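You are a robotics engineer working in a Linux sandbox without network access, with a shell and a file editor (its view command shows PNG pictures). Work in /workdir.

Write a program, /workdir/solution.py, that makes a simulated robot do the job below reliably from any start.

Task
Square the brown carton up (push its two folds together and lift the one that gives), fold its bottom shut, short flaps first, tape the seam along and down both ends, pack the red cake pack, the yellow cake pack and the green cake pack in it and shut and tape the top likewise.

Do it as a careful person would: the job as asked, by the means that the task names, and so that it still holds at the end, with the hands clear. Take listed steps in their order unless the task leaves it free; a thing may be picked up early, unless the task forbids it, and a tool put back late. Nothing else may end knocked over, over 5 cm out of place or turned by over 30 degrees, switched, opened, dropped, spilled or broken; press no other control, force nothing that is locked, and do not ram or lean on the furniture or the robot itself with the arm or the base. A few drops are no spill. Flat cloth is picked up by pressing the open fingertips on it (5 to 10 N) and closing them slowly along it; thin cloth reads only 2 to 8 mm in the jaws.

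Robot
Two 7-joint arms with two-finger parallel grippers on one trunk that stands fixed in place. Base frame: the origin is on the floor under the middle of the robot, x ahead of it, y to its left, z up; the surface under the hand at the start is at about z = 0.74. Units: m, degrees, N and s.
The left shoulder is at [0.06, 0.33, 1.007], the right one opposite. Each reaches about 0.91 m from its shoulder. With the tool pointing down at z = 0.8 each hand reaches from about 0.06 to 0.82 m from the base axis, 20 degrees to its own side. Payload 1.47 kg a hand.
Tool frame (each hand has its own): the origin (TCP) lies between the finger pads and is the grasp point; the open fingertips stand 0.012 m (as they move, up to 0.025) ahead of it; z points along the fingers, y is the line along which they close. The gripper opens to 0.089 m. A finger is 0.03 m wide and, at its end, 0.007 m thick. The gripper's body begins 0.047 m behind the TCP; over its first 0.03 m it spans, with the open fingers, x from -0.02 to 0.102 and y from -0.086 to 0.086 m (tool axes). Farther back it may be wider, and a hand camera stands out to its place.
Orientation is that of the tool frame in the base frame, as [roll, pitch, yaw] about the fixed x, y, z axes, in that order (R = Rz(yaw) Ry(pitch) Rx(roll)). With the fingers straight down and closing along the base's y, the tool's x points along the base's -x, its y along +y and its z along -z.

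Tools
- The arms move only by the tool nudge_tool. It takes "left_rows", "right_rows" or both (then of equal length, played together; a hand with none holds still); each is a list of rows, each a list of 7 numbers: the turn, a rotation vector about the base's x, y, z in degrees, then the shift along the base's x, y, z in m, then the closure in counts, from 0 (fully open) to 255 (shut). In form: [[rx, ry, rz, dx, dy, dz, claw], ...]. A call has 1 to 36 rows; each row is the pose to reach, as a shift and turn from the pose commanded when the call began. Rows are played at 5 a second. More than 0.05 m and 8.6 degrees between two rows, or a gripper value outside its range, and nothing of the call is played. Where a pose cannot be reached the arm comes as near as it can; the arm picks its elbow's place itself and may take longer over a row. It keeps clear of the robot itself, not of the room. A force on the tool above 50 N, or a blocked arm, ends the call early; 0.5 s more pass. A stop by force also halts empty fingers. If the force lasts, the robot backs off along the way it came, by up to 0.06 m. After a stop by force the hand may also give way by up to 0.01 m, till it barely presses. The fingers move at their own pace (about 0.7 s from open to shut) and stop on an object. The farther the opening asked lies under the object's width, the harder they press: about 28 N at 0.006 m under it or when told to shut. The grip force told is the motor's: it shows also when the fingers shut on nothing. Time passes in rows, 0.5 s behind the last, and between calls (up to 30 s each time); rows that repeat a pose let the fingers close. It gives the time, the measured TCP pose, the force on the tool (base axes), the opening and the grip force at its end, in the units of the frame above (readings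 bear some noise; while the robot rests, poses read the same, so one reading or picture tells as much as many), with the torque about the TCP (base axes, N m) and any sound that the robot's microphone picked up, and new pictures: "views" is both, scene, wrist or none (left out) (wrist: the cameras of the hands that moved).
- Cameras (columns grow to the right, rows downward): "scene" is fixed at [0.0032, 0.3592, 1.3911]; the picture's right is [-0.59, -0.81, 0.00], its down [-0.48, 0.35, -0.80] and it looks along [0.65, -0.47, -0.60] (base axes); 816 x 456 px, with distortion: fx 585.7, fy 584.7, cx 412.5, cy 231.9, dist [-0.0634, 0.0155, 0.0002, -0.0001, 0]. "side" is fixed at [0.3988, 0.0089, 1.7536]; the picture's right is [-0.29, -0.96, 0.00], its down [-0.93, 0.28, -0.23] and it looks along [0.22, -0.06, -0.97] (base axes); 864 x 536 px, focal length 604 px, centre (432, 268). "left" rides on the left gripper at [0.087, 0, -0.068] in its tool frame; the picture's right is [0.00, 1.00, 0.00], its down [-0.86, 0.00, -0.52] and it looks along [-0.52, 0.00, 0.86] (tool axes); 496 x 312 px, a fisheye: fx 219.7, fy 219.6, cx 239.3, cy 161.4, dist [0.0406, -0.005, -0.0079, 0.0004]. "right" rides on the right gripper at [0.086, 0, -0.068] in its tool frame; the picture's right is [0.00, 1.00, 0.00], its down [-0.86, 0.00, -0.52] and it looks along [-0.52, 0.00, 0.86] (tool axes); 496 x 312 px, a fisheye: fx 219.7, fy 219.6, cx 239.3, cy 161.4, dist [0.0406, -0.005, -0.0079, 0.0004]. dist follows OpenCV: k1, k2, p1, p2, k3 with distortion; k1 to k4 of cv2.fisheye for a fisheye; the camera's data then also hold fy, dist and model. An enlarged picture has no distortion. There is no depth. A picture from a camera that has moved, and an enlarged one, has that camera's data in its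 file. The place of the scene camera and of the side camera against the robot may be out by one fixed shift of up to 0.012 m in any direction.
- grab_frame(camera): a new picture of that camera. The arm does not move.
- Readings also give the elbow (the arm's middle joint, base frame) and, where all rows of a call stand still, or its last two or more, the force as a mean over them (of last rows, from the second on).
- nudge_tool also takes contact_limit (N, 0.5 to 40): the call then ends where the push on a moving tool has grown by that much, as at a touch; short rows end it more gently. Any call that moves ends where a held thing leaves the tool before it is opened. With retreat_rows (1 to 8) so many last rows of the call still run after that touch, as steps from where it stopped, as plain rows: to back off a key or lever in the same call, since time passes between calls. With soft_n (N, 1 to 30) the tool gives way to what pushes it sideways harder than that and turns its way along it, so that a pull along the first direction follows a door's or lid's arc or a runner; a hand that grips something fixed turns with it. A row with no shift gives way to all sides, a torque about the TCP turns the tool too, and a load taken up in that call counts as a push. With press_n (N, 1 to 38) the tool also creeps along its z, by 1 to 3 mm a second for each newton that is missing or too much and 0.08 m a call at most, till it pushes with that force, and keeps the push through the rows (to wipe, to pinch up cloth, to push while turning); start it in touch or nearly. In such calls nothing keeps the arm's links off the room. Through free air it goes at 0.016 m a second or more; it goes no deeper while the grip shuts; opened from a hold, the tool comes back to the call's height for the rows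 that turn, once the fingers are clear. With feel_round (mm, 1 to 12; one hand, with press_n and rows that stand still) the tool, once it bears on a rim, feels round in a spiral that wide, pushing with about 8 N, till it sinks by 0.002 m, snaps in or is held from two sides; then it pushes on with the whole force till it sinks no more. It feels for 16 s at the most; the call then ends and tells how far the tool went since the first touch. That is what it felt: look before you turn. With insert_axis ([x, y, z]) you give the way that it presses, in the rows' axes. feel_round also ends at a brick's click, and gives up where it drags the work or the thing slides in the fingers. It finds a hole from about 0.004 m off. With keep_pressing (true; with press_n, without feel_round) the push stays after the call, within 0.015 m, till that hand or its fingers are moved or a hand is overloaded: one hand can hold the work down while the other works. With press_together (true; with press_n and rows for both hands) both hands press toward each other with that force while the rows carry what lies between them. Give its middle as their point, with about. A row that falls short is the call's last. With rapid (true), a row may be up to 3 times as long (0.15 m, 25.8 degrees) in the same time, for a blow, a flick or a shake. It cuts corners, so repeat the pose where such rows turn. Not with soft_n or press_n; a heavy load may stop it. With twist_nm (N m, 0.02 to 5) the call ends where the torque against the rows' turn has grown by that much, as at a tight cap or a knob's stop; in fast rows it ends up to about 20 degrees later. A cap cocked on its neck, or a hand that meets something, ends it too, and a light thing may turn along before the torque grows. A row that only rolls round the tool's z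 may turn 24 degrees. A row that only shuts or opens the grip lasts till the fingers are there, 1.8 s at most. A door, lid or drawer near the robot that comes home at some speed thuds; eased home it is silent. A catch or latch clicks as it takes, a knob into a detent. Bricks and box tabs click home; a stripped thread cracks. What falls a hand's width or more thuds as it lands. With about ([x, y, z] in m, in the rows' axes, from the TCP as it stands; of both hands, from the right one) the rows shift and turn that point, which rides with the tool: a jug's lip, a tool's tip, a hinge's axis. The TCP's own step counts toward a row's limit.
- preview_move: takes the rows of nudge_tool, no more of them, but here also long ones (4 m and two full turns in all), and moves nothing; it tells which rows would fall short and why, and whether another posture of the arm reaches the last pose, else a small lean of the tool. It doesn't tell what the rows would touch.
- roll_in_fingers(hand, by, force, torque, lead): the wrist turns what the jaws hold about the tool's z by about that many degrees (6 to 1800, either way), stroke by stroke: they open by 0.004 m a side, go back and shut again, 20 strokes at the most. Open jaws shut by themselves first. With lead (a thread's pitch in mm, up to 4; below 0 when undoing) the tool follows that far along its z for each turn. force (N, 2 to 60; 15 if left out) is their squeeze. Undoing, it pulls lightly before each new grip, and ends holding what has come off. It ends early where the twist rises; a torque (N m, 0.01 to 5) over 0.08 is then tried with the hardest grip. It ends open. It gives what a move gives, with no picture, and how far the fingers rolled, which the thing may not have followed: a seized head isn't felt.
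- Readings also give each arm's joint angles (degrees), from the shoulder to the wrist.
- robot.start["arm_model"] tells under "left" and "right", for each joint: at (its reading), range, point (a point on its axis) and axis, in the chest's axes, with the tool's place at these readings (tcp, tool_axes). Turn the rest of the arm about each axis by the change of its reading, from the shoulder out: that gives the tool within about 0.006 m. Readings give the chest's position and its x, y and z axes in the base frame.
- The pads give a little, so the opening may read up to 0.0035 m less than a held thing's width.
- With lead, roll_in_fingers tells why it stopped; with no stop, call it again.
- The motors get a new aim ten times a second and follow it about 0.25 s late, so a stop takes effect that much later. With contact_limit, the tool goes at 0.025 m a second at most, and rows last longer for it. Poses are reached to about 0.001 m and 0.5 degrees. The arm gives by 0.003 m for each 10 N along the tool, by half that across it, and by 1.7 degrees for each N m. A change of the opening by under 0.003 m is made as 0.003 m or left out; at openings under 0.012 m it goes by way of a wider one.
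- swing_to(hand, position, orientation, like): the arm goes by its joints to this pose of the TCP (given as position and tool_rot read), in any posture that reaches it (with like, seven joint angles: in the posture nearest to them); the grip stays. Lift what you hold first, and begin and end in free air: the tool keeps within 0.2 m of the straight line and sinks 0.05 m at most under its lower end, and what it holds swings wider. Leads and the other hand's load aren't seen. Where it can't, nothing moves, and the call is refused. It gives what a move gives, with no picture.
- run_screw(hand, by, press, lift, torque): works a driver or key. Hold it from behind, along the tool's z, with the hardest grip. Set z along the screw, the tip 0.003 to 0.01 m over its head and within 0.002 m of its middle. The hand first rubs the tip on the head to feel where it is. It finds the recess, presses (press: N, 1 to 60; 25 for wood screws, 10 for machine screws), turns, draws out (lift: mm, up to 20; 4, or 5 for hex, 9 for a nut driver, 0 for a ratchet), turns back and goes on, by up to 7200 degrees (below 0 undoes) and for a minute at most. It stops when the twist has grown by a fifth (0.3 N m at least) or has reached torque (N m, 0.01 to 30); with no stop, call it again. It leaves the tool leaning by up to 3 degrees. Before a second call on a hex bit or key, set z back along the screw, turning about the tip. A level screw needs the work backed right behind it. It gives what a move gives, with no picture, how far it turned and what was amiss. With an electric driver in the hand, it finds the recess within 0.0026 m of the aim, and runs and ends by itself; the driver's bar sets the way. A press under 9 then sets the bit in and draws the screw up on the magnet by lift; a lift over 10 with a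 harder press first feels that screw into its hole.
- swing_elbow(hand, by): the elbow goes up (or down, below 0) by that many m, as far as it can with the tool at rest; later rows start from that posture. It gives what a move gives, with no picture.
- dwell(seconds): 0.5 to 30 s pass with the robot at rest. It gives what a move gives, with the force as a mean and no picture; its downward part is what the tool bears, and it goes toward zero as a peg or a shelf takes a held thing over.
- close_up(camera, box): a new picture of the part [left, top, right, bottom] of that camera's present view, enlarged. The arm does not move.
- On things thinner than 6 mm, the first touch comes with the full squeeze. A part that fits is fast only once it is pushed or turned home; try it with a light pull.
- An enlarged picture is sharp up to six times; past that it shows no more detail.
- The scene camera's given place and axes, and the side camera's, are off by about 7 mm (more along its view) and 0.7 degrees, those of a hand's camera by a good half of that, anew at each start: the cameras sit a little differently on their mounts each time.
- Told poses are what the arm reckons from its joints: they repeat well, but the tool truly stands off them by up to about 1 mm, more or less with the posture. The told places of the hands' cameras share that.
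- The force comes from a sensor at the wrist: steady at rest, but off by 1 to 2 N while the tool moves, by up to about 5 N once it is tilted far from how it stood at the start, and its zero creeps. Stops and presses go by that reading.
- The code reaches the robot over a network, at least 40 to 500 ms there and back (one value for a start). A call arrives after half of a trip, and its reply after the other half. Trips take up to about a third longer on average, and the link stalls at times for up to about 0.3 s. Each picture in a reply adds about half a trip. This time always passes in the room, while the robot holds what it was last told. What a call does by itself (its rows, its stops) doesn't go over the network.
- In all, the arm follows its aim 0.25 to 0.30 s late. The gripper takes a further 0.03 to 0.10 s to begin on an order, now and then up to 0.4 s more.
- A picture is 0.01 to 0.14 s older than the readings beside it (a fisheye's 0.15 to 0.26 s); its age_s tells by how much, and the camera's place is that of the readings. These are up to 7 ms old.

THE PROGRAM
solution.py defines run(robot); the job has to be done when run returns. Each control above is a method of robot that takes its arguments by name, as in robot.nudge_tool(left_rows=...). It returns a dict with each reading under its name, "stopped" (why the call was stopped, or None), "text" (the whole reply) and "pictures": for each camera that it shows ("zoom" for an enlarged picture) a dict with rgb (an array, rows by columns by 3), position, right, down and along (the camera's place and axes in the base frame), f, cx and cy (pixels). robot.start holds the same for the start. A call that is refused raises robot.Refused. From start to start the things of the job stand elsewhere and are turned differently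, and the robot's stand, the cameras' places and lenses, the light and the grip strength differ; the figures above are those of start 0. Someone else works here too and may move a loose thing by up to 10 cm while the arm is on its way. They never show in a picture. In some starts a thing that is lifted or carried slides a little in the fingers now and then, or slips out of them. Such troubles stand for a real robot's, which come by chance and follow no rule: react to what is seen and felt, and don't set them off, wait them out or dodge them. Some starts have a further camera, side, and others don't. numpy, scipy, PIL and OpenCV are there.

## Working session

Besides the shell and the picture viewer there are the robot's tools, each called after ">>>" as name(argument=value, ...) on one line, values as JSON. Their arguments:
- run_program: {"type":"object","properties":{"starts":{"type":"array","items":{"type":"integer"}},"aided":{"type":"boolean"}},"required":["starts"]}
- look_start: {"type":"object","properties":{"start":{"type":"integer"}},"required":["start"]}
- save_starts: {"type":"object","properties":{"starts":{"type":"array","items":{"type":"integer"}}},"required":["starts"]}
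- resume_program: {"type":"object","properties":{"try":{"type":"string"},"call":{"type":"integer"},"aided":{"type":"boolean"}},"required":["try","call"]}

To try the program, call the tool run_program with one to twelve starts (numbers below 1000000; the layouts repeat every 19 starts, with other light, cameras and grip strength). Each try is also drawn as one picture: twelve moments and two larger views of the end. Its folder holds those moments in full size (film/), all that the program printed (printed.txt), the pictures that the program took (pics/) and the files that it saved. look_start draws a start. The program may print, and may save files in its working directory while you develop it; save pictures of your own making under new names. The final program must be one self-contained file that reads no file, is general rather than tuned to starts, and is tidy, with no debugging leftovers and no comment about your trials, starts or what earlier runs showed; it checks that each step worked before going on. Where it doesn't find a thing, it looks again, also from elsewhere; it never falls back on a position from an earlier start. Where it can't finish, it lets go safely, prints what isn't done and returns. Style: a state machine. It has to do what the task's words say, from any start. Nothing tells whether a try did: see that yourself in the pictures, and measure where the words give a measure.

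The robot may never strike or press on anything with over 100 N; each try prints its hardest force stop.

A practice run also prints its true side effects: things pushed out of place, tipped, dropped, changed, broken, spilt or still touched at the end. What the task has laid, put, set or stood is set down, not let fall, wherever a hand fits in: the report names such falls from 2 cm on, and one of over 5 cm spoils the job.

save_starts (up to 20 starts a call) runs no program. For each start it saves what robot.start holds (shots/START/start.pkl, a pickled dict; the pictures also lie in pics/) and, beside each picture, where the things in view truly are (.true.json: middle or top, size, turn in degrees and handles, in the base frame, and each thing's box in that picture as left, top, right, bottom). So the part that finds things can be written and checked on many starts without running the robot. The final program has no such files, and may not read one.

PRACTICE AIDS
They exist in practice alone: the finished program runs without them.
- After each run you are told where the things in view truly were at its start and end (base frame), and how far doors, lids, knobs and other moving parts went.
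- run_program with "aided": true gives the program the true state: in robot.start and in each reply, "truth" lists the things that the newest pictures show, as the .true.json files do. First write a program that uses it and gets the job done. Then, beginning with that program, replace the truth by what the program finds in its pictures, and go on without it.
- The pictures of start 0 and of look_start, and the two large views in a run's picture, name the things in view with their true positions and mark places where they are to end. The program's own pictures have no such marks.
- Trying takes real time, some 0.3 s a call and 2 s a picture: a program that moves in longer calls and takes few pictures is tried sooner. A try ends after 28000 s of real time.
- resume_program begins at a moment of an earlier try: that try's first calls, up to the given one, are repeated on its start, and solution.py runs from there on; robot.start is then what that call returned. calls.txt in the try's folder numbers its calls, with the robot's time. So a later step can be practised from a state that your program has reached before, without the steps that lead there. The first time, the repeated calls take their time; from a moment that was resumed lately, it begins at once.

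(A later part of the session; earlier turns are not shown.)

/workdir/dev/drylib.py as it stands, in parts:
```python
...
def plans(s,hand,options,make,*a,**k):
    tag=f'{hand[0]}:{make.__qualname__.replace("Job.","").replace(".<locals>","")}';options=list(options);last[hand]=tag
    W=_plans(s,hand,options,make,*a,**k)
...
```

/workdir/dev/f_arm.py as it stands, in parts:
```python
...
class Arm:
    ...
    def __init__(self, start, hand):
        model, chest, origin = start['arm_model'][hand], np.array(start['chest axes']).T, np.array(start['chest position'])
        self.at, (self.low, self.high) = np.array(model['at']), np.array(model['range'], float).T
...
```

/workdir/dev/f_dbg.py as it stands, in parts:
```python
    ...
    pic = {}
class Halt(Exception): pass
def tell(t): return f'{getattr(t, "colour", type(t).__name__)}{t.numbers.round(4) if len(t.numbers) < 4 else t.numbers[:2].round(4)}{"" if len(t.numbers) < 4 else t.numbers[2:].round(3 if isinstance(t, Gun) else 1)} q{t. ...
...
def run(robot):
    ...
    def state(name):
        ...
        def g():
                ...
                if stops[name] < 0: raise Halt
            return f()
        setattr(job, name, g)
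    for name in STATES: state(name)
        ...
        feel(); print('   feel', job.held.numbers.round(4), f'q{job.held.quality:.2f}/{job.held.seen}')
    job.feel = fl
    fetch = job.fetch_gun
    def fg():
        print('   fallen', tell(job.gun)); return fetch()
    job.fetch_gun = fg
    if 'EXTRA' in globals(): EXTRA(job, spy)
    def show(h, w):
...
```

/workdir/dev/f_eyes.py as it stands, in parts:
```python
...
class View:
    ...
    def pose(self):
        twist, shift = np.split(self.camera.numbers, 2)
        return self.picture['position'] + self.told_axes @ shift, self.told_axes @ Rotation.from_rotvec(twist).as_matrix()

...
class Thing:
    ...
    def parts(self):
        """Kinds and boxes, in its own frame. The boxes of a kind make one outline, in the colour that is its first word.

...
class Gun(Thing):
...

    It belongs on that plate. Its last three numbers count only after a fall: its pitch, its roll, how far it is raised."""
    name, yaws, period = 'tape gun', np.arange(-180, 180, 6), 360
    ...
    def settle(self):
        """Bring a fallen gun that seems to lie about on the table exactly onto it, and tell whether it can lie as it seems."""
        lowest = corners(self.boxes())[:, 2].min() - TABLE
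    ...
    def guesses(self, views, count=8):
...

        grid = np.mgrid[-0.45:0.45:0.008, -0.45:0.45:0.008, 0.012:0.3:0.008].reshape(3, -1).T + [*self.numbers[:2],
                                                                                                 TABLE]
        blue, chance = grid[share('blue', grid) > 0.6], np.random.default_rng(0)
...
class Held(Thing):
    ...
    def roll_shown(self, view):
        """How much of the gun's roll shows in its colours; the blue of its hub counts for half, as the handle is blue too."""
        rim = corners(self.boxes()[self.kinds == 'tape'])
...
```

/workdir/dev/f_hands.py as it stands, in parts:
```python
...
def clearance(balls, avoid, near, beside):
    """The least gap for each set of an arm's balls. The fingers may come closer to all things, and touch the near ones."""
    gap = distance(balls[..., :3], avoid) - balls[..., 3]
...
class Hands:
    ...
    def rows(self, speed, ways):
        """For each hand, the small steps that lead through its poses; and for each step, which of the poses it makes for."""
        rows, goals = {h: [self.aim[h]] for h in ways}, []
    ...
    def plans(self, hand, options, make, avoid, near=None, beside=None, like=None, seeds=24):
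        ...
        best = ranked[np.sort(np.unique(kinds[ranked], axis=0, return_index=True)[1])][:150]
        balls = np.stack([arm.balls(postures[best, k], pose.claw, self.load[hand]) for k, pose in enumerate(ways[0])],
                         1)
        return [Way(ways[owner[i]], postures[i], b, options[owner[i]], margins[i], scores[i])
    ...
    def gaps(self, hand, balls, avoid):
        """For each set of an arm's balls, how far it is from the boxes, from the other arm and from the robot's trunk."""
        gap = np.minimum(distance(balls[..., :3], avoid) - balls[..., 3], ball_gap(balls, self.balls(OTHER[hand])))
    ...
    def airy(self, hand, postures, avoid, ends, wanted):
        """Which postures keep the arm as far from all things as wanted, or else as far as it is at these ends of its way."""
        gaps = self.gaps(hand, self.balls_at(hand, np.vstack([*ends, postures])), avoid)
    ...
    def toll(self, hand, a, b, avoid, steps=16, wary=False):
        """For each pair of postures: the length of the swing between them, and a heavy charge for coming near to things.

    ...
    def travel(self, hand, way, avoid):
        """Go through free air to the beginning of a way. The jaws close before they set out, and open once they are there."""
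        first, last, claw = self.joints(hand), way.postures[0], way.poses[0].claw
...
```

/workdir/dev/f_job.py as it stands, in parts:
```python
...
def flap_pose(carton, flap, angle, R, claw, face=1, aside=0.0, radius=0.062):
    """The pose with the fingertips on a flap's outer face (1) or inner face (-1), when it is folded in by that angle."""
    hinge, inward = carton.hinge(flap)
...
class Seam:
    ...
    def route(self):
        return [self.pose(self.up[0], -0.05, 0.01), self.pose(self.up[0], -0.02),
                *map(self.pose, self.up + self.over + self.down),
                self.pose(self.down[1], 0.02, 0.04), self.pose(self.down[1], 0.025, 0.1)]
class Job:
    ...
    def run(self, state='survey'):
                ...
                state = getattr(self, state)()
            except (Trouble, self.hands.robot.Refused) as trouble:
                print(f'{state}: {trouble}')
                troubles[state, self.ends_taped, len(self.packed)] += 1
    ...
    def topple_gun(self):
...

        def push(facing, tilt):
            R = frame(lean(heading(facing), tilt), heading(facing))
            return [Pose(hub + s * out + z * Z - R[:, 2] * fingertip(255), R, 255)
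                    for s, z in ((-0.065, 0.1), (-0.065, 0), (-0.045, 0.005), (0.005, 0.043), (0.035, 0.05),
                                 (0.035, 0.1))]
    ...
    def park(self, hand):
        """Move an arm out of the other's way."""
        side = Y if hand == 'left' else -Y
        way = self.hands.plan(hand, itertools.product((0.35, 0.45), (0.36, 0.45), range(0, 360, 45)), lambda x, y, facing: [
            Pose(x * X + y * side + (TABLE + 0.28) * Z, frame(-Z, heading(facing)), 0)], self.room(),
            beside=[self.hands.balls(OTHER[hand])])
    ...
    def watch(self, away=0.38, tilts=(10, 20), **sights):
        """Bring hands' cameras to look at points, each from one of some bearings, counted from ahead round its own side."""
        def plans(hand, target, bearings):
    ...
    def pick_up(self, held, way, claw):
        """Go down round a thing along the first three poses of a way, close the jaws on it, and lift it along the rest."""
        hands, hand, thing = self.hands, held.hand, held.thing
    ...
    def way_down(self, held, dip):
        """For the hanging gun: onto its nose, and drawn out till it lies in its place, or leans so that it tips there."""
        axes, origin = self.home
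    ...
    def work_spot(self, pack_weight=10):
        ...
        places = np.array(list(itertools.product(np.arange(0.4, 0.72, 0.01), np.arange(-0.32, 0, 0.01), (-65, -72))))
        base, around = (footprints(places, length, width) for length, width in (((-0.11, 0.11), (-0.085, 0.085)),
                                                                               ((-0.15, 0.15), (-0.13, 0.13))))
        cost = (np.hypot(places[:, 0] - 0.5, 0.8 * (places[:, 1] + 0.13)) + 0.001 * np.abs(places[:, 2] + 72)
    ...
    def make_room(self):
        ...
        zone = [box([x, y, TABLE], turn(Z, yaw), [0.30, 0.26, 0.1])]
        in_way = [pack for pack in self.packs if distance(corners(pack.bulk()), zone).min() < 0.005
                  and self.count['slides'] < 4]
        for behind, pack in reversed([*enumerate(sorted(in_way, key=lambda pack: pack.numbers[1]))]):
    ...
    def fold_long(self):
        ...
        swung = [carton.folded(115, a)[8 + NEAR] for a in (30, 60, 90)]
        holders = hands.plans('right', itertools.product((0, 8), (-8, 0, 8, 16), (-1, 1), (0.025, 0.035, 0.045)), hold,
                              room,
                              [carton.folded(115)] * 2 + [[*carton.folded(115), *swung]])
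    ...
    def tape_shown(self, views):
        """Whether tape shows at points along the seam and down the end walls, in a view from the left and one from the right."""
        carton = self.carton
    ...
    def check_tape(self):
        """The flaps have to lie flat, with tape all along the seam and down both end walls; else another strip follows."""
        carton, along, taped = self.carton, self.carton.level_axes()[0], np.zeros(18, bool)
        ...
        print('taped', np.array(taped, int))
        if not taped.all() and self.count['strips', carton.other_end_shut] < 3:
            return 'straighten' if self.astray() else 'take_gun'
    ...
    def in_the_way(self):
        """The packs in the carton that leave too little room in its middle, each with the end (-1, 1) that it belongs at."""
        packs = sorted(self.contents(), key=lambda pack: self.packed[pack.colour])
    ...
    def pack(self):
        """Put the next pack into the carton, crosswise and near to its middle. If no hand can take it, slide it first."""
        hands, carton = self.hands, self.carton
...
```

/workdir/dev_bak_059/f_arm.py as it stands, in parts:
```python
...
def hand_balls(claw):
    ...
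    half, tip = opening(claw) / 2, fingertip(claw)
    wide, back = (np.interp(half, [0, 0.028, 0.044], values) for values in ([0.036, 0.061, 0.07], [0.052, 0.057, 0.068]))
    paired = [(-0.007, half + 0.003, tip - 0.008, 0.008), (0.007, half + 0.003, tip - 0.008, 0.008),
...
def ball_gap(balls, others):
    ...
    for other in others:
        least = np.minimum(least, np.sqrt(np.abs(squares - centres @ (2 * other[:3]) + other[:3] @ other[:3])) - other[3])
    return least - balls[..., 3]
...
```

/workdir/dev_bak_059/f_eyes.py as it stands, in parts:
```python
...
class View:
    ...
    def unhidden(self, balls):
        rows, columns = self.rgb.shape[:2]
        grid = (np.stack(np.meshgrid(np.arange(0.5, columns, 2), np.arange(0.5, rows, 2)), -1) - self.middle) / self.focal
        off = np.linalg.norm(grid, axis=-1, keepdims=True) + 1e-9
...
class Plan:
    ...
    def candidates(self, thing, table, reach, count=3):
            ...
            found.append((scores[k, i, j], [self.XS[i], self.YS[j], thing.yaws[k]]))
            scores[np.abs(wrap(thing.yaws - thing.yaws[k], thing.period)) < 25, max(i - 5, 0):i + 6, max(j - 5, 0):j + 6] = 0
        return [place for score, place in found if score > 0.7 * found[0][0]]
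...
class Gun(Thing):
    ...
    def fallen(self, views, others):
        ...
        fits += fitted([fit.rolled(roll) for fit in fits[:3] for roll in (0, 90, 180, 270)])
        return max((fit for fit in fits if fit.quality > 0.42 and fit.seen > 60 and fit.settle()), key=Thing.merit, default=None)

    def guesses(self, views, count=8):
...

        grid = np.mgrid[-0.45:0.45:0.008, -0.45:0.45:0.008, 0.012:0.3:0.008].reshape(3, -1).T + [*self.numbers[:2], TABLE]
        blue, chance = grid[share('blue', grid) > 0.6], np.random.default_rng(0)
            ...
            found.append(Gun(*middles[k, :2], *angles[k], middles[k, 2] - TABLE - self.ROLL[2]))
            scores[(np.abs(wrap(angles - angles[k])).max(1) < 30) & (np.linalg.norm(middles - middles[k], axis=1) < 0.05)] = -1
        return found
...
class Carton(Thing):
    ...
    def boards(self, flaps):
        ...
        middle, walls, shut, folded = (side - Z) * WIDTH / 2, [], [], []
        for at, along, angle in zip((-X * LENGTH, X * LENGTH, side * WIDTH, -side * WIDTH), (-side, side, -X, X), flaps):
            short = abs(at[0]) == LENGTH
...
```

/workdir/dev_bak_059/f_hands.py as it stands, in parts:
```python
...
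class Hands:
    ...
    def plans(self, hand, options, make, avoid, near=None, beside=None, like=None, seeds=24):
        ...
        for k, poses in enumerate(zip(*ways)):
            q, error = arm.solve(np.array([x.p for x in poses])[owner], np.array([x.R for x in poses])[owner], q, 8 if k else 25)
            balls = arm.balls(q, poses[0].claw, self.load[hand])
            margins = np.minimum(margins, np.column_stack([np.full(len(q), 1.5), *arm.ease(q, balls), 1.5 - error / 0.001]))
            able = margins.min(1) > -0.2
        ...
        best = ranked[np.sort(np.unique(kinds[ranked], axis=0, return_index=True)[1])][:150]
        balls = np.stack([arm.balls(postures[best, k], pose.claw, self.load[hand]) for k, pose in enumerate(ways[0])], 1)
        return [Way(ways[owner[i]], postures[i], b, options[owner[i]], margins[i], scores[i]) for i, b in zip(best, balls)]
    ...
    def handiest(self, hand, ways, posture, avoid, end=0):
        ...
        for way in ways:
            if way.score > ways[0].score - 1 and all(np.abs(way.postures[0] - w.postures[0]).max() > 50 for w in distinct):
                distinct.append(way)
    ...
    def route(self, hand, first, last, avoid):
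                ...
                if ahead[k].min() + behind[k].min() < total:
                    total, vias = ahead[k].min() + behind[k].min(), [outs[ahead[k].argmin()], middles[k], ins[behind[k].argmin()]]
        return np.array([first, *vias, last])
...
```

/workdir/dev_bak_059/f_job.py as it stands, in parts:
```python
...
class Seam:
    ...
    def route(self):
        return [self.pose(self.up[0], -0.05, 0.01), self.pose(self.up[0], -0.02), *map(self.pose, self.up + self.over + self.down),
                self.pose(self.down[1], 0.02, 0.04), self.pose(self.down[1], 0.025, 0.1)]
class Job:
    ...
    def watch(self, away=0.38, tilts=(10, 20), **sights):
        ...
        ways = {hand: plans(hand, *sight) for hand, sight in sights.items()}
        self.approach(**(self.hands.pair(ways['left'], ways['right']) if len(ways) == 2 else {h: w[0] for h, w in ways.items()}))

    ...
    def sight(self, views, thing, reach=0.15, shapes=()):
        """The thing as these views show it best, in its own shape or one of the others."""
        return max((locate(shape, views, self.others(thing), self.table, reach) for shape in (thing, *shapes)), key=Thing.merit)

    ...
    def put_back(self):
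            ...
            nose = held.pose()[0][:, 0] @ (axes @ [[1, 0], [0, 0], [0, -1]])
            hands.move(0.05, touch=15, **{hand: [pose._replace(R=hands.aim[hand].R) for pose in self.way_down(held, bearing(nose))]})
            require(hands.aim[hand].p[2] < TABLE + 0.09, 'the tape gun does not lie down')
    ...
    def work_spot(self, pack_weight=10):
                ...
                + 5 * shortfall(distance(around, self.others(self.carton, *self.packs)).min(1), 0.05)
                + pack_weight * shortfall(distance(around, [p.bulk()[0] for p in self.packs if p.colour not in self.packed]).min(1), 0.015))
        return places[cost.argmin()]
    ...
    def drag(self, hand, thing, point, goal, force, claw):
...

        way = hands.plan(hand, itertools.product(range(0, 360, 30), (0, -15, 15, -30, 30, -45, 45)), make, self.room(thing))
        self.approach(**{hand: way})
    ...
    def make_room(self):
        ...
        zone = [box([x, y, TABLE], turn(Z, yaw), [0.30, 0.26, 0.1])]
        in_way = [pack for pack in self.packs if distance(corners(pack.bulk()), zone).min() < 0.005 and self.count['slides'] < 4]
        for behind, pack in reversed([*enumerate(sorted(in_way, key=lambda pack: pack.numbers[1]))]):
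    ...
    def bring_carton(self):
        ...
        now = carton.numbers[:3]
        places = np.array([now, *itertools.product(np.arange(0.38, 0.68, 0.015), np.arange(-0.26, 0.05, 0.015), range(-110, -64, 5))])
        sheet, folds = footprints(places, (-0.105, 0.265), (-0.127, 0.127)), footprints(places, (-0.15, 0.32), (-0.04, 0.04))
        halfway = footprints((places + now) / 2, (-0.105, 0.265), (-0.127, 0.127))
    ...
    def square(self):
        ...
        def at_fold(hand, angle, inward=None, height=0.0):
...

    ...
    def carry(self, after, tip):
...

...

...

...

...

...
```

```bash
cd /workdir && cat > /tmp/e.py <<'EOF'
import sys,re; sys.path.insert(0,'/workdir')
from ed import *
def rs(f,old,new):
    """whitespace-insensitive replace; old starts at its first non-blank char"""
    p=f'/workdir/dev/{f}.py'; s=open(p).read()
    pat=r'\s+'.join(map(re.escape,old.split()))
    m=list(re.finditer(pat,s)); assert len(m)==1,(f,old,len(m))
    open(p,'w').write(s[:m[0].start()]+new+s[m[0].end():])
E='f_eyes'
rs(E,"grid = (np.stack(np.meshgrid(np.arange(0.5, columns, 2), np.arange(0.5, rows, 2)), -1) - self.middle) / self.focal",
"""pixels = np.stack(np.meshgrid(np.arange(0.5, columns, 2), np.arange(0.5, rows, 2)), -1)
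        grid = (pixels - self.middle) / self.focal""")
rs(E,"scores[np.abs(wrap(thing.yaws - thing.yaws[k], thing.period)) < 25, max(i - 5, 0):i + 6, max(j - 5, 0):j + 6] = 0",
"""alike = np.abs(wrap(thing.yaws - thing.yaws[k], thing.period)) < 25
            scores[alike, max(i - 5, 0):i + 6, max(j - 5, 0):j + 6] = 0""")
rs(E,"hiding = [*others, *boxes[self.kinds != kind]] clear = np.all([first_hit(eye, unit(points + s * outward - eye), hiding) > np.linalg.norm(points - eye, axis=1) - 0.006",
"""hiding, away = [*others, *boxes[self.kinds != kind]], np.linalg.norm(points - eye, axis=1)
            clear = np.all([first_hit(eye, unit(points + s * outward - eye), hiding) > away - 0.006""")
rs(E,"sightings = [[t.sight(v, [*others, *(b for u in things if u is not t for b in u.boxes())], reach) for v in views] for t in things]",
"""hiding = [[*others, *(b for other in things if other is not thing for b in other.boxes())] for thing in things]
        sightings = [[thing.sight(view, boxes, reach) for view in views] for thing, boxes in zip(things, hiding)]""")
rs(E,"return max((fit for fit in fits if fit.quality > 0.42 and fit.seen > 60 and fit.settle()), key=Thing.merit, default=None)",
"""likely = [fit for fit in fits if fit.quality > 0.42 and fit.seen > 60 and fit.settle()]
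        return max(likely, key=Thing.merit, default=None)""")
rs(E,"grid = np.mgrid[-0.45:0.45:0.008, -0.45:0.45:0.008, 0.012:0.3:0.008].reshape(3, -1).T + [*self.numbers[:2], TABLE]",
"""grid = np.mgrid[-0.45:0.45:0.008, -0.45:0.45:0.008, 0.012:0.3:0.008].reshape(3, -1).T
        grid += [*self.numbers[:2], TABLE]""")
rs(E,"scores[(np.abs(wrap(angles - angles[k])).max(1) < 30) & (np.linalg.norm(middles - middles[k], axis=1) < 0.05)] = -1",
"""alike = np.abs(wrap(angles - angles[k])).max(1) < 30
            scores[alike & (np.linalg.norm(middles - middles[k], axis=1) < 0.05)] = -1""")
rs(E,"return [Carton(True, self.other_end_shut, *self.numbers[:4], (short, short, near, far), (2, 15)) for short, near, far in ((0, 0, 0), (0, -24, -24), (65, -10, -10), (87, 50, -10), (87, 50, 50), (90, 90, 90))]",
"""stages = (0, 0, 0), (0, -24, -24), (65, -10, -10), (87, 50, -10), (87, 50, 50), (90, 90, 90)
            return [Carton(True, self.other_end_shut, *self.numbers[:4], (short, short, near, far), (2, 15))
                    for short, near, far in stages]""")
rs(E,"for at, along, angle in zip((-X * LENGTH, X * LENGTH, side * WIDTH, -side * WIDTH), (-side, side, -X, X), flaps):",
"""sides = (-X * LENGTH, -side), (X * LENGTH, side), (side * WIDTH, -X), (-side * WIDTH, X)
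        for (at, along), angle in zip(sides, flaps):""")
rs(E,'Bring a fallen gun that seems to lie about on the table exactly onto it, and tell whether it can lie as it seems.',
 'Set a fallen gun that seems to lie about on the table exactly on it. Tell whether it can lie as it seems.')
rs(E,"return self.picture['position'] + self.told_axes @ shift, self.told_axes @ Rotation.from_rotvec(twist).as_matrix()",
"""axes = self.told_axes @ Rotation.from_rotvec(twist).as_matrix()
        return self.picture['position'] + self.told_axes @ shift, axes""")
rs(E,"How much of the gun's roll shows in its colours; the blue of its hub counts for half, as the handle is blue too.",
 "How much of the gun's roll shows in its colours; its blue hub counts for half, as the handle is blue too.")
rs(E,"Kinds and boxes, in its own frame. The boxes of a kind make one outline, in the colour that is its first word.",
 "Kinds and boxes, in its own frame. The boxes of a kind make one outline, in the colour of its first word.")
rs(E,"It belongs on that plate. Its last three numbers count only after a fall: its pitch, its roll, how far it is raised.",
 "It belongs on that plate. Its last three numbers count only after a fall: pitch, roll, how far it is raised.")
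A='f_arm'
rs(A,"wide, back = (np.interp(half, [0, 0.028, 0.044], values) for values in ([0.036, 0.061, 0.07], [0.052, 0.057, 0.068]))",
"""wide = np.interp(half, [0, 0.028, 0.044], [0.036, 0.061, 0.07])
    back = np.interp(half, [0, 0.028, 0.044], [0.052, 0.057, 0.068])""")
rs(A,"least = np.minimum(least, np.sqrt(np.abs(squares - centres @ (2 * other[:3]) + other[:3] @ other[:3])) - other[3])",
"""apart = np.sqrt(np.abs(squares - centres @ (2 * other[:3]) + other[:3] @ other[:3]))
        least = np.minimum(least, apart - other[3])""")
rs(A,"model, chest, origin = start['arm_model'][hand], np.array(start['chest axes']).T, np.array(start['chest position'])",
"""model = start['arm_model'][hand]
        chest, origin = np.array(start['chest axes']).T, np.array(start['chest position'])""")
H='f_hands'
rs(H,"q, error = arm.solve(np.array([x.p for x in poses])[owner], np.array([x.R for x in poses])[owner], q, 8 if k else 25)",
"""p, R, _ = (np.array(values)[owner] for values in zip(*poses))
            q, error = arm.solve(p, R, q, 8 if k else 25)""")
rs(H,"margins = np.minimum(margins, np.column_stack([np.full(len(q), 1.5), *arm.ease(q, balls), 1.5 - error / 0.001]))",
"""margins[:, 1:] = np.minimum(margins[:, 1:], np.column_stack([*arm.ease(q, balls), 1.5 - error / 0.001]))""")
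rs(H,"balls = np.stack([arm.balls(postures[best, k], pose.claw, self.load[hand]) for k, pose in enumerate(ways[0])], 1)",
"""balls = np.stack([arm.balls(postures[best, k], pose.claw, self.load[hand])
                          for k, pose in enumerate(ways[0])], 1)""")
rs(H,"if way.score > ways[0].score - 1 and all(np.abs(way.postures[0] - w.postures[0]).max() > 50 for w in distinct):",
"""new = all(np.abs(way.postures[0] - other.postures[0]).max() > 50 for other in distinct)
            if new and way.score > ways[0].score - 1:""")
rs(H,"total, vias = ahead[k].min() + behind[k].min(), [outs[ahead[k].argmin()], middles[k], ins[behind[k].argmin()]]",
"""total = ahead[k].min() + behind[k].min()
                    vias = [outs[ahead[k].argmin()], middles[k], ins[behind[k].argmin()]]""")
rs(H,"The least gap for each set of an arm's balls. The fingers may come closer to all things, and touch the near ones.",
 "The least gap for each set of an arm's balls. The fingers may come closer to things, and touch the near ones.")
rs(H,"Go through free air to the beginning of a way. The jaws close before they set out, and open once they are there.",
 "Go through free air to the beginning of a way. The jaws close before they set out, and open only there.")
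rs(H,"Which postures keep the arm as far from all things as wanted, or else as far as it is at these ends of its way.",
 "Which postures keep the arm as far from all things as wanted, or else as far as at these ends of its way.")
rs(H,"For each set of an arm's balls, how far it is from the boxes, from the other arm and from the robot's trunk.",
 "For each set of an arm's balls, how far it is from the boxes, the other arm and the robot's trunk.")
rs(H,"For each hand, the small steps that lead through its poses; and for each step, which of the poses it makes for.",
 "For each hand, the small steps that lead through its poses; and for each step, which pose it makes for.")
rs(H,"For each pair of postures: the length of the swing between them, and a heavy charge for coming near to things.",
 "For each pair of postures: the length of the swing between them, and a heavy charge for nearing things.")
J='f_job'
rs(J,"return [self.pose(self.up[0], -0.05, 0.01), self.pose(self.up[0], -0.02), *map(self.pose, self.up + self.over + self.down),",
"""return [self.pose(self.up[0], -0.05, 0.01), self.pose(self.up[0], -0.02),
                *map(self.pose, self.up + self.over + self.down),""")
rs(J,"""def push(facing, tilt): R = frame(lean(heading(facing), tilt), heading(facing))
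 return [Pose(hub + s * out + z * Z - R[:, 2] * fingertip(255), R, 255) for s, z in ((-0.065, 0.1), (-0.065, 0), (-0.045, 0.005), (0.005, 0.043), (0.035, 0.05), (0.035, 0.1))]""",
"""def push(facing, tilt):
            R = frame(lean(heading(facing), tilt), heading(facing))
            stroke = (-0.065, 0.1), (-0.065, 0), (-0.045, 0.005), (0.005, 0.043), (0.035, 0.05), (0.035, 0.1)
            return [Pose(hub + s * out + z * Z - R[:, 2] * fingertip(255), R, 255) for s, z in stroke]""")
rs(J,"self.approach(**(self.hands.pair(ways['left'], ways['right']) if len(ways) == 2 else {h: w[0] for h, w in ways.items()}))",
"""best = {hand: ways[hand][0] for hand in ways}
        self.approach(**(self.hands.pair(ways['left'], ways['right']) if len(ways) == 2 else best))""")
rs(J,"return max((locate(shape, views, self.others(thing), self.table, reach) for shape in (thing, *shapes)), key=Thing.merit)",
"""fits = [locate(shape, views, self.others(thing), self.table, reach) for shape in (thing, *shapes)]
        return max(fits, key=Thing.merit)""")
rs(J,"hands.move(0.05, touch=15, **{hand: [pose._replace(R=hands.aim[hand].R) for pose in self.way_down(held, bearing(nose))]})",
"""down = [pose._replace(R=hands.aim[hand].R) for pose in self.way_down(held, bearing(nose))]
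            hands.move(0.05, touch=15, **{hand: down})""")
rs(J,"""base, around = (footprints(places, length, width) for length, width in (((-0.11, 0.11), (-0.085, 0.085)),
 ((-0.15, 0.15), (-0.13, 0.13))))""",
"""base = footprints(places, (-0.11, 0.11), (-0.085, 0.085))
        around = footprints(places, (-0.15, 0.15), (-0.13, 0.13))
        packs = [pack.bulk()[0] for pack in self.packs if pack.colour not in self.packed]""")
rs(J,"+ pack_weight * shortfall(distance(around, [p.bulk()[0] for p in self.packs if p.colour not in self.packed]).min(1), 0.015))",
"+ pack_weight * shortfall(distance(around, packs).min(1), 0.015))")
rs(J,"way = hands.plan(hand, itertools.product(range(0, 360, 30), (0, -15, 15, -30, 30, -45, 45)), make, self.room(thing))",
"""options = itertools.product(range(0, 360, 30), (0, -15, 15, -30, 30, -45, 45))
        way = hands.plan(hand, options, make, self.room(thing))""")
rs(J,"in_way = [pack for pack in self.packs if distance(corners(pack.bulk()), zone).min() < 0.005 and self.count['slides'] < 4]",
"""in_way = [pack for pack in self.packs
                  if distance(corners(pack.bulk()), zone).min() < 0.005 and self.count['slides'] < 4]""")
rs(J,"places = np.array([now, *itertools.product(np.arange(0.38, 0.68, 0.015), np.arange(-0.26, 0.05, 0.015), range(-110, -64, 5))])",
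"""grid = itertools.product(np.arange(0.38, 0.68, 0.015), np.arange(-0.26, 0.05, 0.015), range(-110, -64, 5))
        places = np.array([now, *grid])""")
rs(J,"sheet, folds = footprints(places, (-0.105, 0.265), (-0.127, 0.127)), footprints(places, (-0.15, 0.32), (-0.04, 0.04))",
"""sheet = footprints(places, (-0.105, 0.265), (-0.127, 0.127))
        folds = footprints(places, (-0.15, 0.32), (-0.04, 0.04))""")
rs(J,"return edge_at(self.lying_point(-LENGTH / 2 + 0.013 * inward, np.interp(angle, [55, 90], [0.002, 0.024]) + height), R, -1, 140)",
"""x, z = -LENGTH / 2 + 0.013 * inward, np.interp(angle, [55, 90], [0.002, 0.024])
                return edge_at(self.lying_point(x, z + height), R, -1, 140)""")
rs(J,"return edge_at(self.lying_point(LENGTH / 2 + WIDTH * cos(angle) - 0.01 * inward, 0.002 + WIDTH * sin(angle) + height), R, 1, 140)",
"""x, z = LENGTH / 2 + WIDTH * cos(angle) - 0.01 * inward, 0.002 + WIDTH * sin(angle)
            return edge_at(self.lying_point(x, z + height), R, 1, 140)""")
rs(J,"""stages += [(stage(f, np.interp(f, [0, 0.3, 0.7, 1], [begin[2] + lift, high, high, end[2] + lift + 0.005])), -0.005)
 for f in (0, 0.1, 0.2, 0.3, 0.5, 0.7, 0.8, 0.9, 1)]""",
"""heights = [0, 0.3, 0.7, 1], [begin[2] + lift, high, high, end[2] + lift + 0.005]
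        stages += [(stage(f, np.interp(f, *heights)), -0.005) for f in (0, 0.1, 0.2, 0.3, 0.5, 0.7, 0.8, 0.9, 1)]""")
rs(J,"options = itertools.product((25, 35, 45, 55, 63), (15, 30, 45, 60, 70, 80) if tip else (-20, 0, 20), (-1, 1))",
"""beginnings = (15, 30, 45, 60, 70, 80) if tip else (-20, 0, 20)
            options = itertools.product((25, 35, 45, 55, 63), beginnings, (-1, 1))""")
rs(J,"""ways = hands.pair(*(hands.plans(hand, itertools.product((20, 35), (10, 20, 30), (0, 15, 30), (0, -40, 40, -80, 80)),
 lambda *option: path(hand, angles, *option), self.room(carton),""",
"""options = list(itertools.product((20, 35), (10, 20, 30), (0, 15, 30), (0, -40, 40, -80, 80)))
        ways = hands.pair(*(hands.plans(hand, options, functools.partial(path, hand, angles), self.room(carton),""")
rs(J,"holders = hands.plans('right', itertools.product((0, 8), (-8, 0, 8, 16), (-1, 1), (0.025, 0.035, 0.045)), hold, room, [carton.folded(115)] * 2",
"""holders = hands.plans('right', itertools.product((0, 8), (-8, 0, 8, 16), (-1, 1), (0.025, 0.035, 0.045)),
                              hold, room, [carton.folded(115)] * 2""")
rs(J,"""edge = hinge + aside * along + (Z * cos(a) + inward * sin(a)) * (FLAP - np.interp(a, [25, 45], [0.004, 0.002]))
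 poses[k] = shifted(poses[k], np.interp(a, [40, 65], [1, 0]) * (edge - R[:, 2] * fingertip(255) - poses[k].p))""",
"""radius = FLAP - np.interp(a, [25, 45], [0.004, 0.002])
                    on_edge = hinge + aside * along + (Z * cos(a) + inward * sin(a)) * radius - R[:, 2] * fingertip(255)
                    poses[k] = shifted(poses[k], np.interp(a, [40, 65], [1, 0]) * (on_edge - poses[k].p))""")
rs(J,"closer = hands.plan('right', itertools.product((-10, 0, 10, 20), (0, 15, 30, 45), (0, -45, -90, -135, 45)), fold_far, room,",
"""options = itertools.product((-10, 0, 10, 20), (0, 15, 30, 45), (0, -45, -90, -135, 45))
        closer = hands.plan('right', options, fold_far, room,""")
rs(J,"""hands.move(0.1, **{h: [shifted(hands.aim[h], z * Z + c * s * across) for z, c in ((0.04, 0.015), (0.08, 0.05), (0.12, 0.06))]""",
"""off = (0.04, 0.015), (0.08, 0.05), (0.12, 0.06)
        hands.move(0.1, **{h: [shifted(hands.aim[h], z * Z + c * s * across) for z, c in off]""")
rs(J,"""held, gun = self.firm_grip(), self.gun return self.hands.plans('right', [()], lambda: [held.hand_for(*gun.pose(), 60, z) for z in (0.1, 0.055, 0, 0.02, 0.045)], self.room(gun), seeds=80)""",
"""poses = [self.firm_grip().hand_for(*self.gun.pose(), 60, z) for z in (0.1, 0.055, 0, 0.02, 0.045)]
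        return self.hands.plans('right', [()], lambda: poses, self.room(self.gun), seeds=80)""")
rs(J,"ways = hands.plans('right', [(112,), (100,), (88,)], lambda rake: Seam(carton, held, rake).route(), room, seeds=80)",
"""rakes = (112,), (100,), (88,)
        ways = hands.plans('right', rakes, lambda rake: Seam(carton, held, rake).route(), room, seeds=80)""")
rs(J,"depth = (hands.aim['right'].p - seam.pose(last).p) @ inward + seam.FORCE * (give - seam.give(last, inward))",
"""depth = (hands.aim['right'].p - seam.pose(last).p) @ inward
                depth += seam.FORCE * (give - seam.give(last, inward))""")
rs(J,"seam.pose(seam.over[0], -0.007, 0.004), seam.pose(seam.over[0], 0, 0.004)])","seam.pose(seam.over[0], -0.007, 0.004), seam.pose(seam.over[0], 0, 0.004)])")
rs(J,"""poses = [flap_pose(carton, flap, a, frame(lean(out, np.interp(a, [-55, 10], [late, early]), side, sideways),
 turn(Z, facing) @ out), 255, -1, 0.012 * side @ along, 0.05) for a in angles]""",
"""leans = [lean(out, np.interp(a, [-55, 10], [late, early]), side, sideways) for a in angles]
                poses = [flap_pose(carton, flap, a, frame(z, turn(Z, facing) @ out), 255, -1, aside, 0.05)
                         for a, z in zip(angles, leans)]""")
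rs(J,"begin = carton.numbers[4 + flap] angles = np.linspace(begin + 12,","""begin, aside = carton.numbers[4 + flap], 0.012 * side @ along
            angles = np.linspace(begin + 12,""")
rs(J,"""return hands.plans(hand, itertools.product((-8, 0), (0, 15), (15, 25, 35), (0, -45, 45, -90, 90)), make, self.room(carton),
 [carton.folded(0, min(a, begin), min(a, begin)) for a in (begin, *angles)])""",
"""options = itertools.product((-8, 0), (0, 15), (15, 25, 35), (0, -45, 45, -90, 90))
            return hands.plans(hand, options, make, self.room(carton),
                               [carton.folded(0, min(a, begin), min(a, begin)) for a in (begin, *angles)])""")
rs(J,"return [(pack, end) for pack, end in zip(packs, ends) if end * self.packed[pack.colour] - pack.size[1] / 2 < 0.0435]",
"""return [(pack, end) for pack, end in zip(packs, ends)
                if end * self.packed[pack.colour] - pack.size[1] / 2 < 0.0435]""")
rs(J,"The pose with the fingertips on a flap's outer face (1) or inner face (-1), when it is folded in by that angle.",
 "The pose with the fingertips on a flap's outer (1) or inner face (-1), when it is folded in by that angle.")
rs(J,"""side = Y if hand == 'left' else -Y
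 way = self.hands.plan(hand, itertools.product((0.35, 0.45), (0.36, 0.45), range(0, 360, 45)), lambda x, y, facing: [
 Pose(x * X + y * side + (TABLE + 0.28) * Z, frame(-Z, heading(facing)), 0)], self.room(), beside=[self.hands.balls(OTHER[hand])])""",
"""def aside(x, y, facing):
            return [Pose(np.array([x, y if hand == 'left' else -y, TABLE + 0.28]), frame(-Z, heading(facing)), 0)]

        way = self.hands.plan(hand, itertools.product((0.35, 0.45), (0.36, 0.45), range(0, 360, 45)), aside,
                              self.room(), beside=[self.hands.balls(OTHER[hand])])""")
rs(J,"The flaps have to lie flat, with tape all along the seam and down both end walls; else another strip follows.",
 "The flaps must lie flat, with tape all along the seam and down both end walls; else another strip follows.")
rs(J,"For the hanging gun: onto its nose, and drawn out till it lies in its place, or leans so that it tips there.",
 "For the hanging gun: onto its nose, and drawn out till it lies in its place or leans so as to tip there.")
rs(J,"Bring hands' cameras to look at points, each from one of some bearings, counted from ahead round its own side.",
 "Bring hands' cameras to look at points, each from one of some bearings, counted round its own side.")
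rs(J,"Whether tape shows at points along the seam and down the end walls, in a view from the left and one from the right.",
 "Whether tape shows at points along the seam and down the end walls, in views from the left and the right.")
rs(J,"Put the next pack into the carton, crosswise and near to its middle. If no hand can take it, slide it first.",
 "Put the next pack into the carton, crosswise and near its middle. If no hand can take it, slide it first.")
rs(J,"Go down round a thing along the first three poses of a way, close the jaws on it, and lift it along the rest.",
 "Go down round a thing along the first three poses of a way, close the jaws, and lift it along the rest.")
rs(J,"The packs in the carton that leave too little room in its middle, each with the end (-1, 1) that it belongs at.",
 "The packs in the carton that leave too little room in its middle, each with the end (-1, 1) it belongs at.")
rs(J,"print('taped', np.array(taped, int)) if not taped.all() and","if not taped.all() and")
EOF
python3 /tmp/e.py && awk 'length > 120 {print FILENAME": "$0}' dev/f_head.py dev/f_eyes.py dev/f_arm.py dev/f_hands.py dev/f_job.py; cat /tmp/dry_a.txt /tmp/dry_b.txt | cut -c1-200
```

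```text
0 slides 0 drags 1 flat [  0.5   -0.14 -85.  ] spot [  0.5   -0.14 -72.  ] t=867 swung=7167 cpu=34 r:pack.way_to NONE; r:pack.way_to NONE
1 slides 0 drags 0 flat [   0.53   -0.09 -103.54] spot [  0.5   -0.13 -72.  ] t=856 swung=7053 cpu=39 l:carry.make c0.2
2 slides 0 drags 1 flat [  0.46  -0.14 -95.  ] spot [  0.47  -0.15 -72.  ] t=864 swung=6919 cpu=50 r:square.<lambda> c0.2; r:carry.make c0.2; r:pack.way_to NONE; r:pack.way_to NONE
10 slides 2 drags 1 flat [  0.5   -0.12 -90.  ] spot [  0.5   -0.13 -72.  ] t=887 swung=7144 cpu=37 r:pack.way_to NONE
11 slides 2 drags 1 flat [  0.5   -0.12 -85.  ] spot [  0.5   -0.13 -72.  ] t=903 swung=7213 cpu=44 l:carry.make c0.1; r:pack.way_to NONE
12 slides 1 drags 0 flat [  0.52  -0.17 -90.22] spot [  0.5   -0.13 -72.  ] t=877 swung=7246 cpu=41 r:pack.way_to NONE
```

```bash
cd /workdir && cat > /tmp/e.py <<'EOF'
import sys,re; sys.path.insert(0,'/workdir')
from ed import *
sub('f_job',"except (Trouble, self.hands.robot.Refused) as trouble:\n                print(f'{state}: {trouble}')","except Exception as trouble:  # a failed check, a refused call, or a reckoning that broke down\n                print(f'{state}: {trouble}')")
sub('f_job',"except (Trouble, self.hands.robot.Refused) as trouble:\n                print(f'letting go","except Exception as trouble:\n                print(f'letting go")
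sub('f_dbg',"class Halt(Exception)","class Halt(BaseException)")
sub('f_dbg',"            return f()\n","""            try: return f()
            except (Trouble, robot.Refused): raise
            except Exception:
                print('BUG', traceback.format_exc()[-1500:]); raise
""")
sub('f_dbg',"    job.feel = fl\n","""    job.feel = fl
    shown = job.tape_shown
    def ts(V):
        r = shown(V); print('taped', r.astype(int)); return r
    job.tape_shown = ts
""")
EOF
python3 /tmp/e.py; grep -n "except\|Halt\|job.run\|\.run(" dev/dry.py; sleep 280; cat /tmp/dry_a.txt /tmp/dry_b.txt | cut -c1-200
```

```text
13:    except Trouble as e: notes.append(f'STOP in {state}: {e}')
0 slides 0 drags 1 flat [  0.5   -0.14 -85.  ] spot [  0.5   -0.14 -72.  ] t=867 swung=7167 cpu=34 r:pack.way_to NONE; r:pack.way_to NONE
1 slides 0 drags 0 flat [   0.53   -0.09 -103.54] spot [  0.5   -0.13 -72.  ] t=856 swung=7053 cpu=39 l:carry.make c0.2
2 slides 0 drags 1 flat [  0.46  -0.14 -95.  ] spot [  0.47  -0.15 -72.  ] t=864 swung=6919 cpu=50 r:square.<lambda> c0.2; r:carry.make c0.2; r:pack.way_to NONE; r:pack.way_to NONE
3 slides 1 drags 0 flat [   0.48   -0.18 -103.55] spot [  0.5   -0.13 -72.  ] t=871 swung=6862 cpu=44 r:pack.way_to NONE
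4 slides 1 drags 1 flat [  0.53  -0.12 -85.  ] spot [  0.53  -0.13 -72.  ] t=879 swung=6936 cpu=41 r:pack.way_to r0.0; r:pack.way_to NONE
5 slides 0 drags 1 flat [  0.49  -0.09 -85.  ] spot [  0.5   -0.13 -72.  ] t=863 swung=6974 cpu=40 r:pack.way_to NONE
6 slides 0 drags 1 flat [  0.56  -0.09 -90.  ] spot [  0.54  -0.13 -72.  ] t=872 swung=7411 cpu=50 r:square.<lambda> c0.2; l:pack.way_to r0.1; r:pack.way_to NONE
7 slides 1 drags 1 flat [  0.52  -0.12 -85.  ] spot [  0.52  -0.13 -72.  ] t=878 swung=6957 cpu=52 l:carry.make c0.2; r:pack.way_to NONE; r:pack.way_to NONE; r:pack.way_to NONE
8 slides 3 drags 1 flat [  0.5   -0.12 -85.  ] spot [  0.5   -0.13 -72.  ] t=941 swung=7742 cpu=47 l:pack.way_to r-0.1; r:pack.way_to NONE
9 slides 0 drags 1 flat [  0.5   -0.12 -85.  ] spot [  0.5   -0.13 -72.  ] t=872 swung=7046 cpu=32 l:carry.make c0.2; r:pack.way_to NONE
10 slides 2 drags 1 flat [  0.5   -0.12 -90.  ] spot [  0.5   -0.13 -72.  ] t=887 swung=7144 cpu=37 r:pack.way_to NONE
11 slides 2 drags 1 flat [  0.5   -0.12 -85.  ] spot [  0.5   -0.13 -72.  ] t=903 swung=7213 cpu=44 l:carry.make c0.1; r:pack.way_to NONE
12 slides 1 drags 0 flat [  0.52  -0.17 -90.22] spot [  0.5   -0.13 -72.  ] t=877 swung=7246 cpu=41 r:pack.way_to NONE
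13 slides 3 drags 1 flat [  0.53  -0.12 -85.  ] spot [  0.53  -0.13 -72.  ] t=936 swung=7616 cpu=53 r:pack.way_to NONE; l:pack.way_to NONE; r:pack.way_to NONE
14 slides 1 drags 1 flat [  0.58  -0.06 -85.  ] spot [  0.58  -0.1  -72.  ] t=873 swung=7149 cpu=42 r:pack.way_to NONE; l:pack.way_to NONE; r:pack.way_to NONE; r:pack.way_to NONE
15 slides 4 drags 1 flat [  0.5   -0.12 -85.  ] spot [  0.5   -0.13 -72.  ] t=951 swung=7737 cpu=51 l:carry.make j0.1; l:pack.way_to NONE; r:pack.way_to NONE
16 slides 0 drags 1 flat [  0.49  -0.12 -85.  ] spot [  0.5   -0.13 -72.  ] t=885 swung=7326 cpu=50 l:carry.make c0.2; r:pack.way_to NONE; r:pack.way_to NONE
17 slides 0 drags 1 flat [  0.43  -0.08 -90.  ] spot [  0.5   -0.13 -72.  ] t=892 swung=7719 cpu=45 r:carry.make c0.1; r:push_pack.back c0.1; pair l:push_pack.push 0.1; r:pack.way_to NONE
18 slides 2 drags 1 flat [  0.58  -0.09 -85.  ] spot [  0.58  -0.1  -72.  ] t=886 swung=7155 cpu=41 r:pack.way_to NONE
```

```bash
cd /workdir && export OMP_NUM_THREADS=1; (python3 dev/dry.py 2 8 2>&1 | cut -c1-120) & (python3 dev/dry.py 13 17 2>&1 | cut -c1-120); wait; python3 dev/g4.py 059_start52 2>&1 | tail -5 | cut -c1-200; ./go.py; tail -3 solution.py | cut -c1-100; grep -c SNAP solution.py
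```

```text
Traceback (most recent call last):
  File "/workdir/dev/dry.py", line 10, in <module>
    was=state;state=getattr(j,state)()
                    ~~~~~~~~~~~~~~~~^^
  File "f_job", line 745, in fold_short
  File "f_job", line 745, in <genexpr>
  File "<string>", line 47, in plans
AttributeError: 'functools.partial' object has no attribute '__qualname__'
Traceback (most recent call last):
  File "/workdir/dev/dry.py", line 10, in <module>
    was=state;state=getattr(j,state)()
                    ~~~~~~~~~~~~~~~~^^
  File "f_job", line 745, in fold_short
  File "f_job", line 745, in <genexpr>
  File "<string>", line 47, in plans
AttributeError: 'functools.partial' object has no attribute '__qualname__'
059_start52 [674, 677, 681] [([0.812, -0.318, 0.814], 150.0, 90)] Gun[ 0.809 -0.316][150.074  16.67  270.706   0.043] q0.71/295 3s
059_start52 [688, 692, 699] [([0.787, -0.285, 0.769], 105.0, 0)] Gun[ 0.786 -0.282][103.754  -0.18  357.556   0.001] q0.86/375 3s
059_start52 [718, 721, 725] [([0.679, -0.449, 0.769], 47.0, 0)] Gun[ 0.681 -0.447][ 46.691  -3.094 358.859   0.003] q0.86/397 3s
    put(kind='state', state='end', n=spy.n, model=model, job=snapshot(job))
STATES = 'survey make_room bring_carton square true_up turn_over fold_short fold_long take_gun tape 
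STOP={}
1
```

```bash
cd /workdir && grep -ln "__qualname__" dev/*.py; sed -i 's/make\.__qualname__/getattr(make,"func",make).__qualname__/g' $(grep -ln "__qualname__" dev/*.py); export OMP_NUM_THREADS=1; (python3 dev/dry.py 2 8 2>&1 | cut -c1-120) & (python3 dev/dry.py 13 17 2>&1 | cut -c1-120); wait; grep -n "SNAP" solution.py | cut -c1-100
```

```text
dev/drylib.py
13 slides 3 drags 1 flat [  0.53  -0.12 -85.  ] spot [  0.53  -0.13 -72.  ] t=936 swung=7616 cpu=39 r:pack.way_to NONE; 
17 slides 0 drags 1 flat [  0.43  -0.08 -90.  ] spot [  0.5   -0.13 -72.  ] t=892 swung=7719 cpu=31 r:carry.make c0.1; r
2 slides 0 drags 1 flat [  0.46  -0.14 -95.  ] spot [  0.47  -0.15 -72.  ] t=864 swung=6919 cpu=37 r:square.<lambda> c0.
8 slides 3 drags 1 flat [  0.5   -0.12 -85.  ] spot [  0.5   -0.13 -72.  ] t=941 swung=7742 cpu=38 l:pack.way_to r-0.1; 
2398:    snap = pickle.loads(zlib.decompress(base64.b64decode(SNAP))) if 'SNAP' in globals() else No
```

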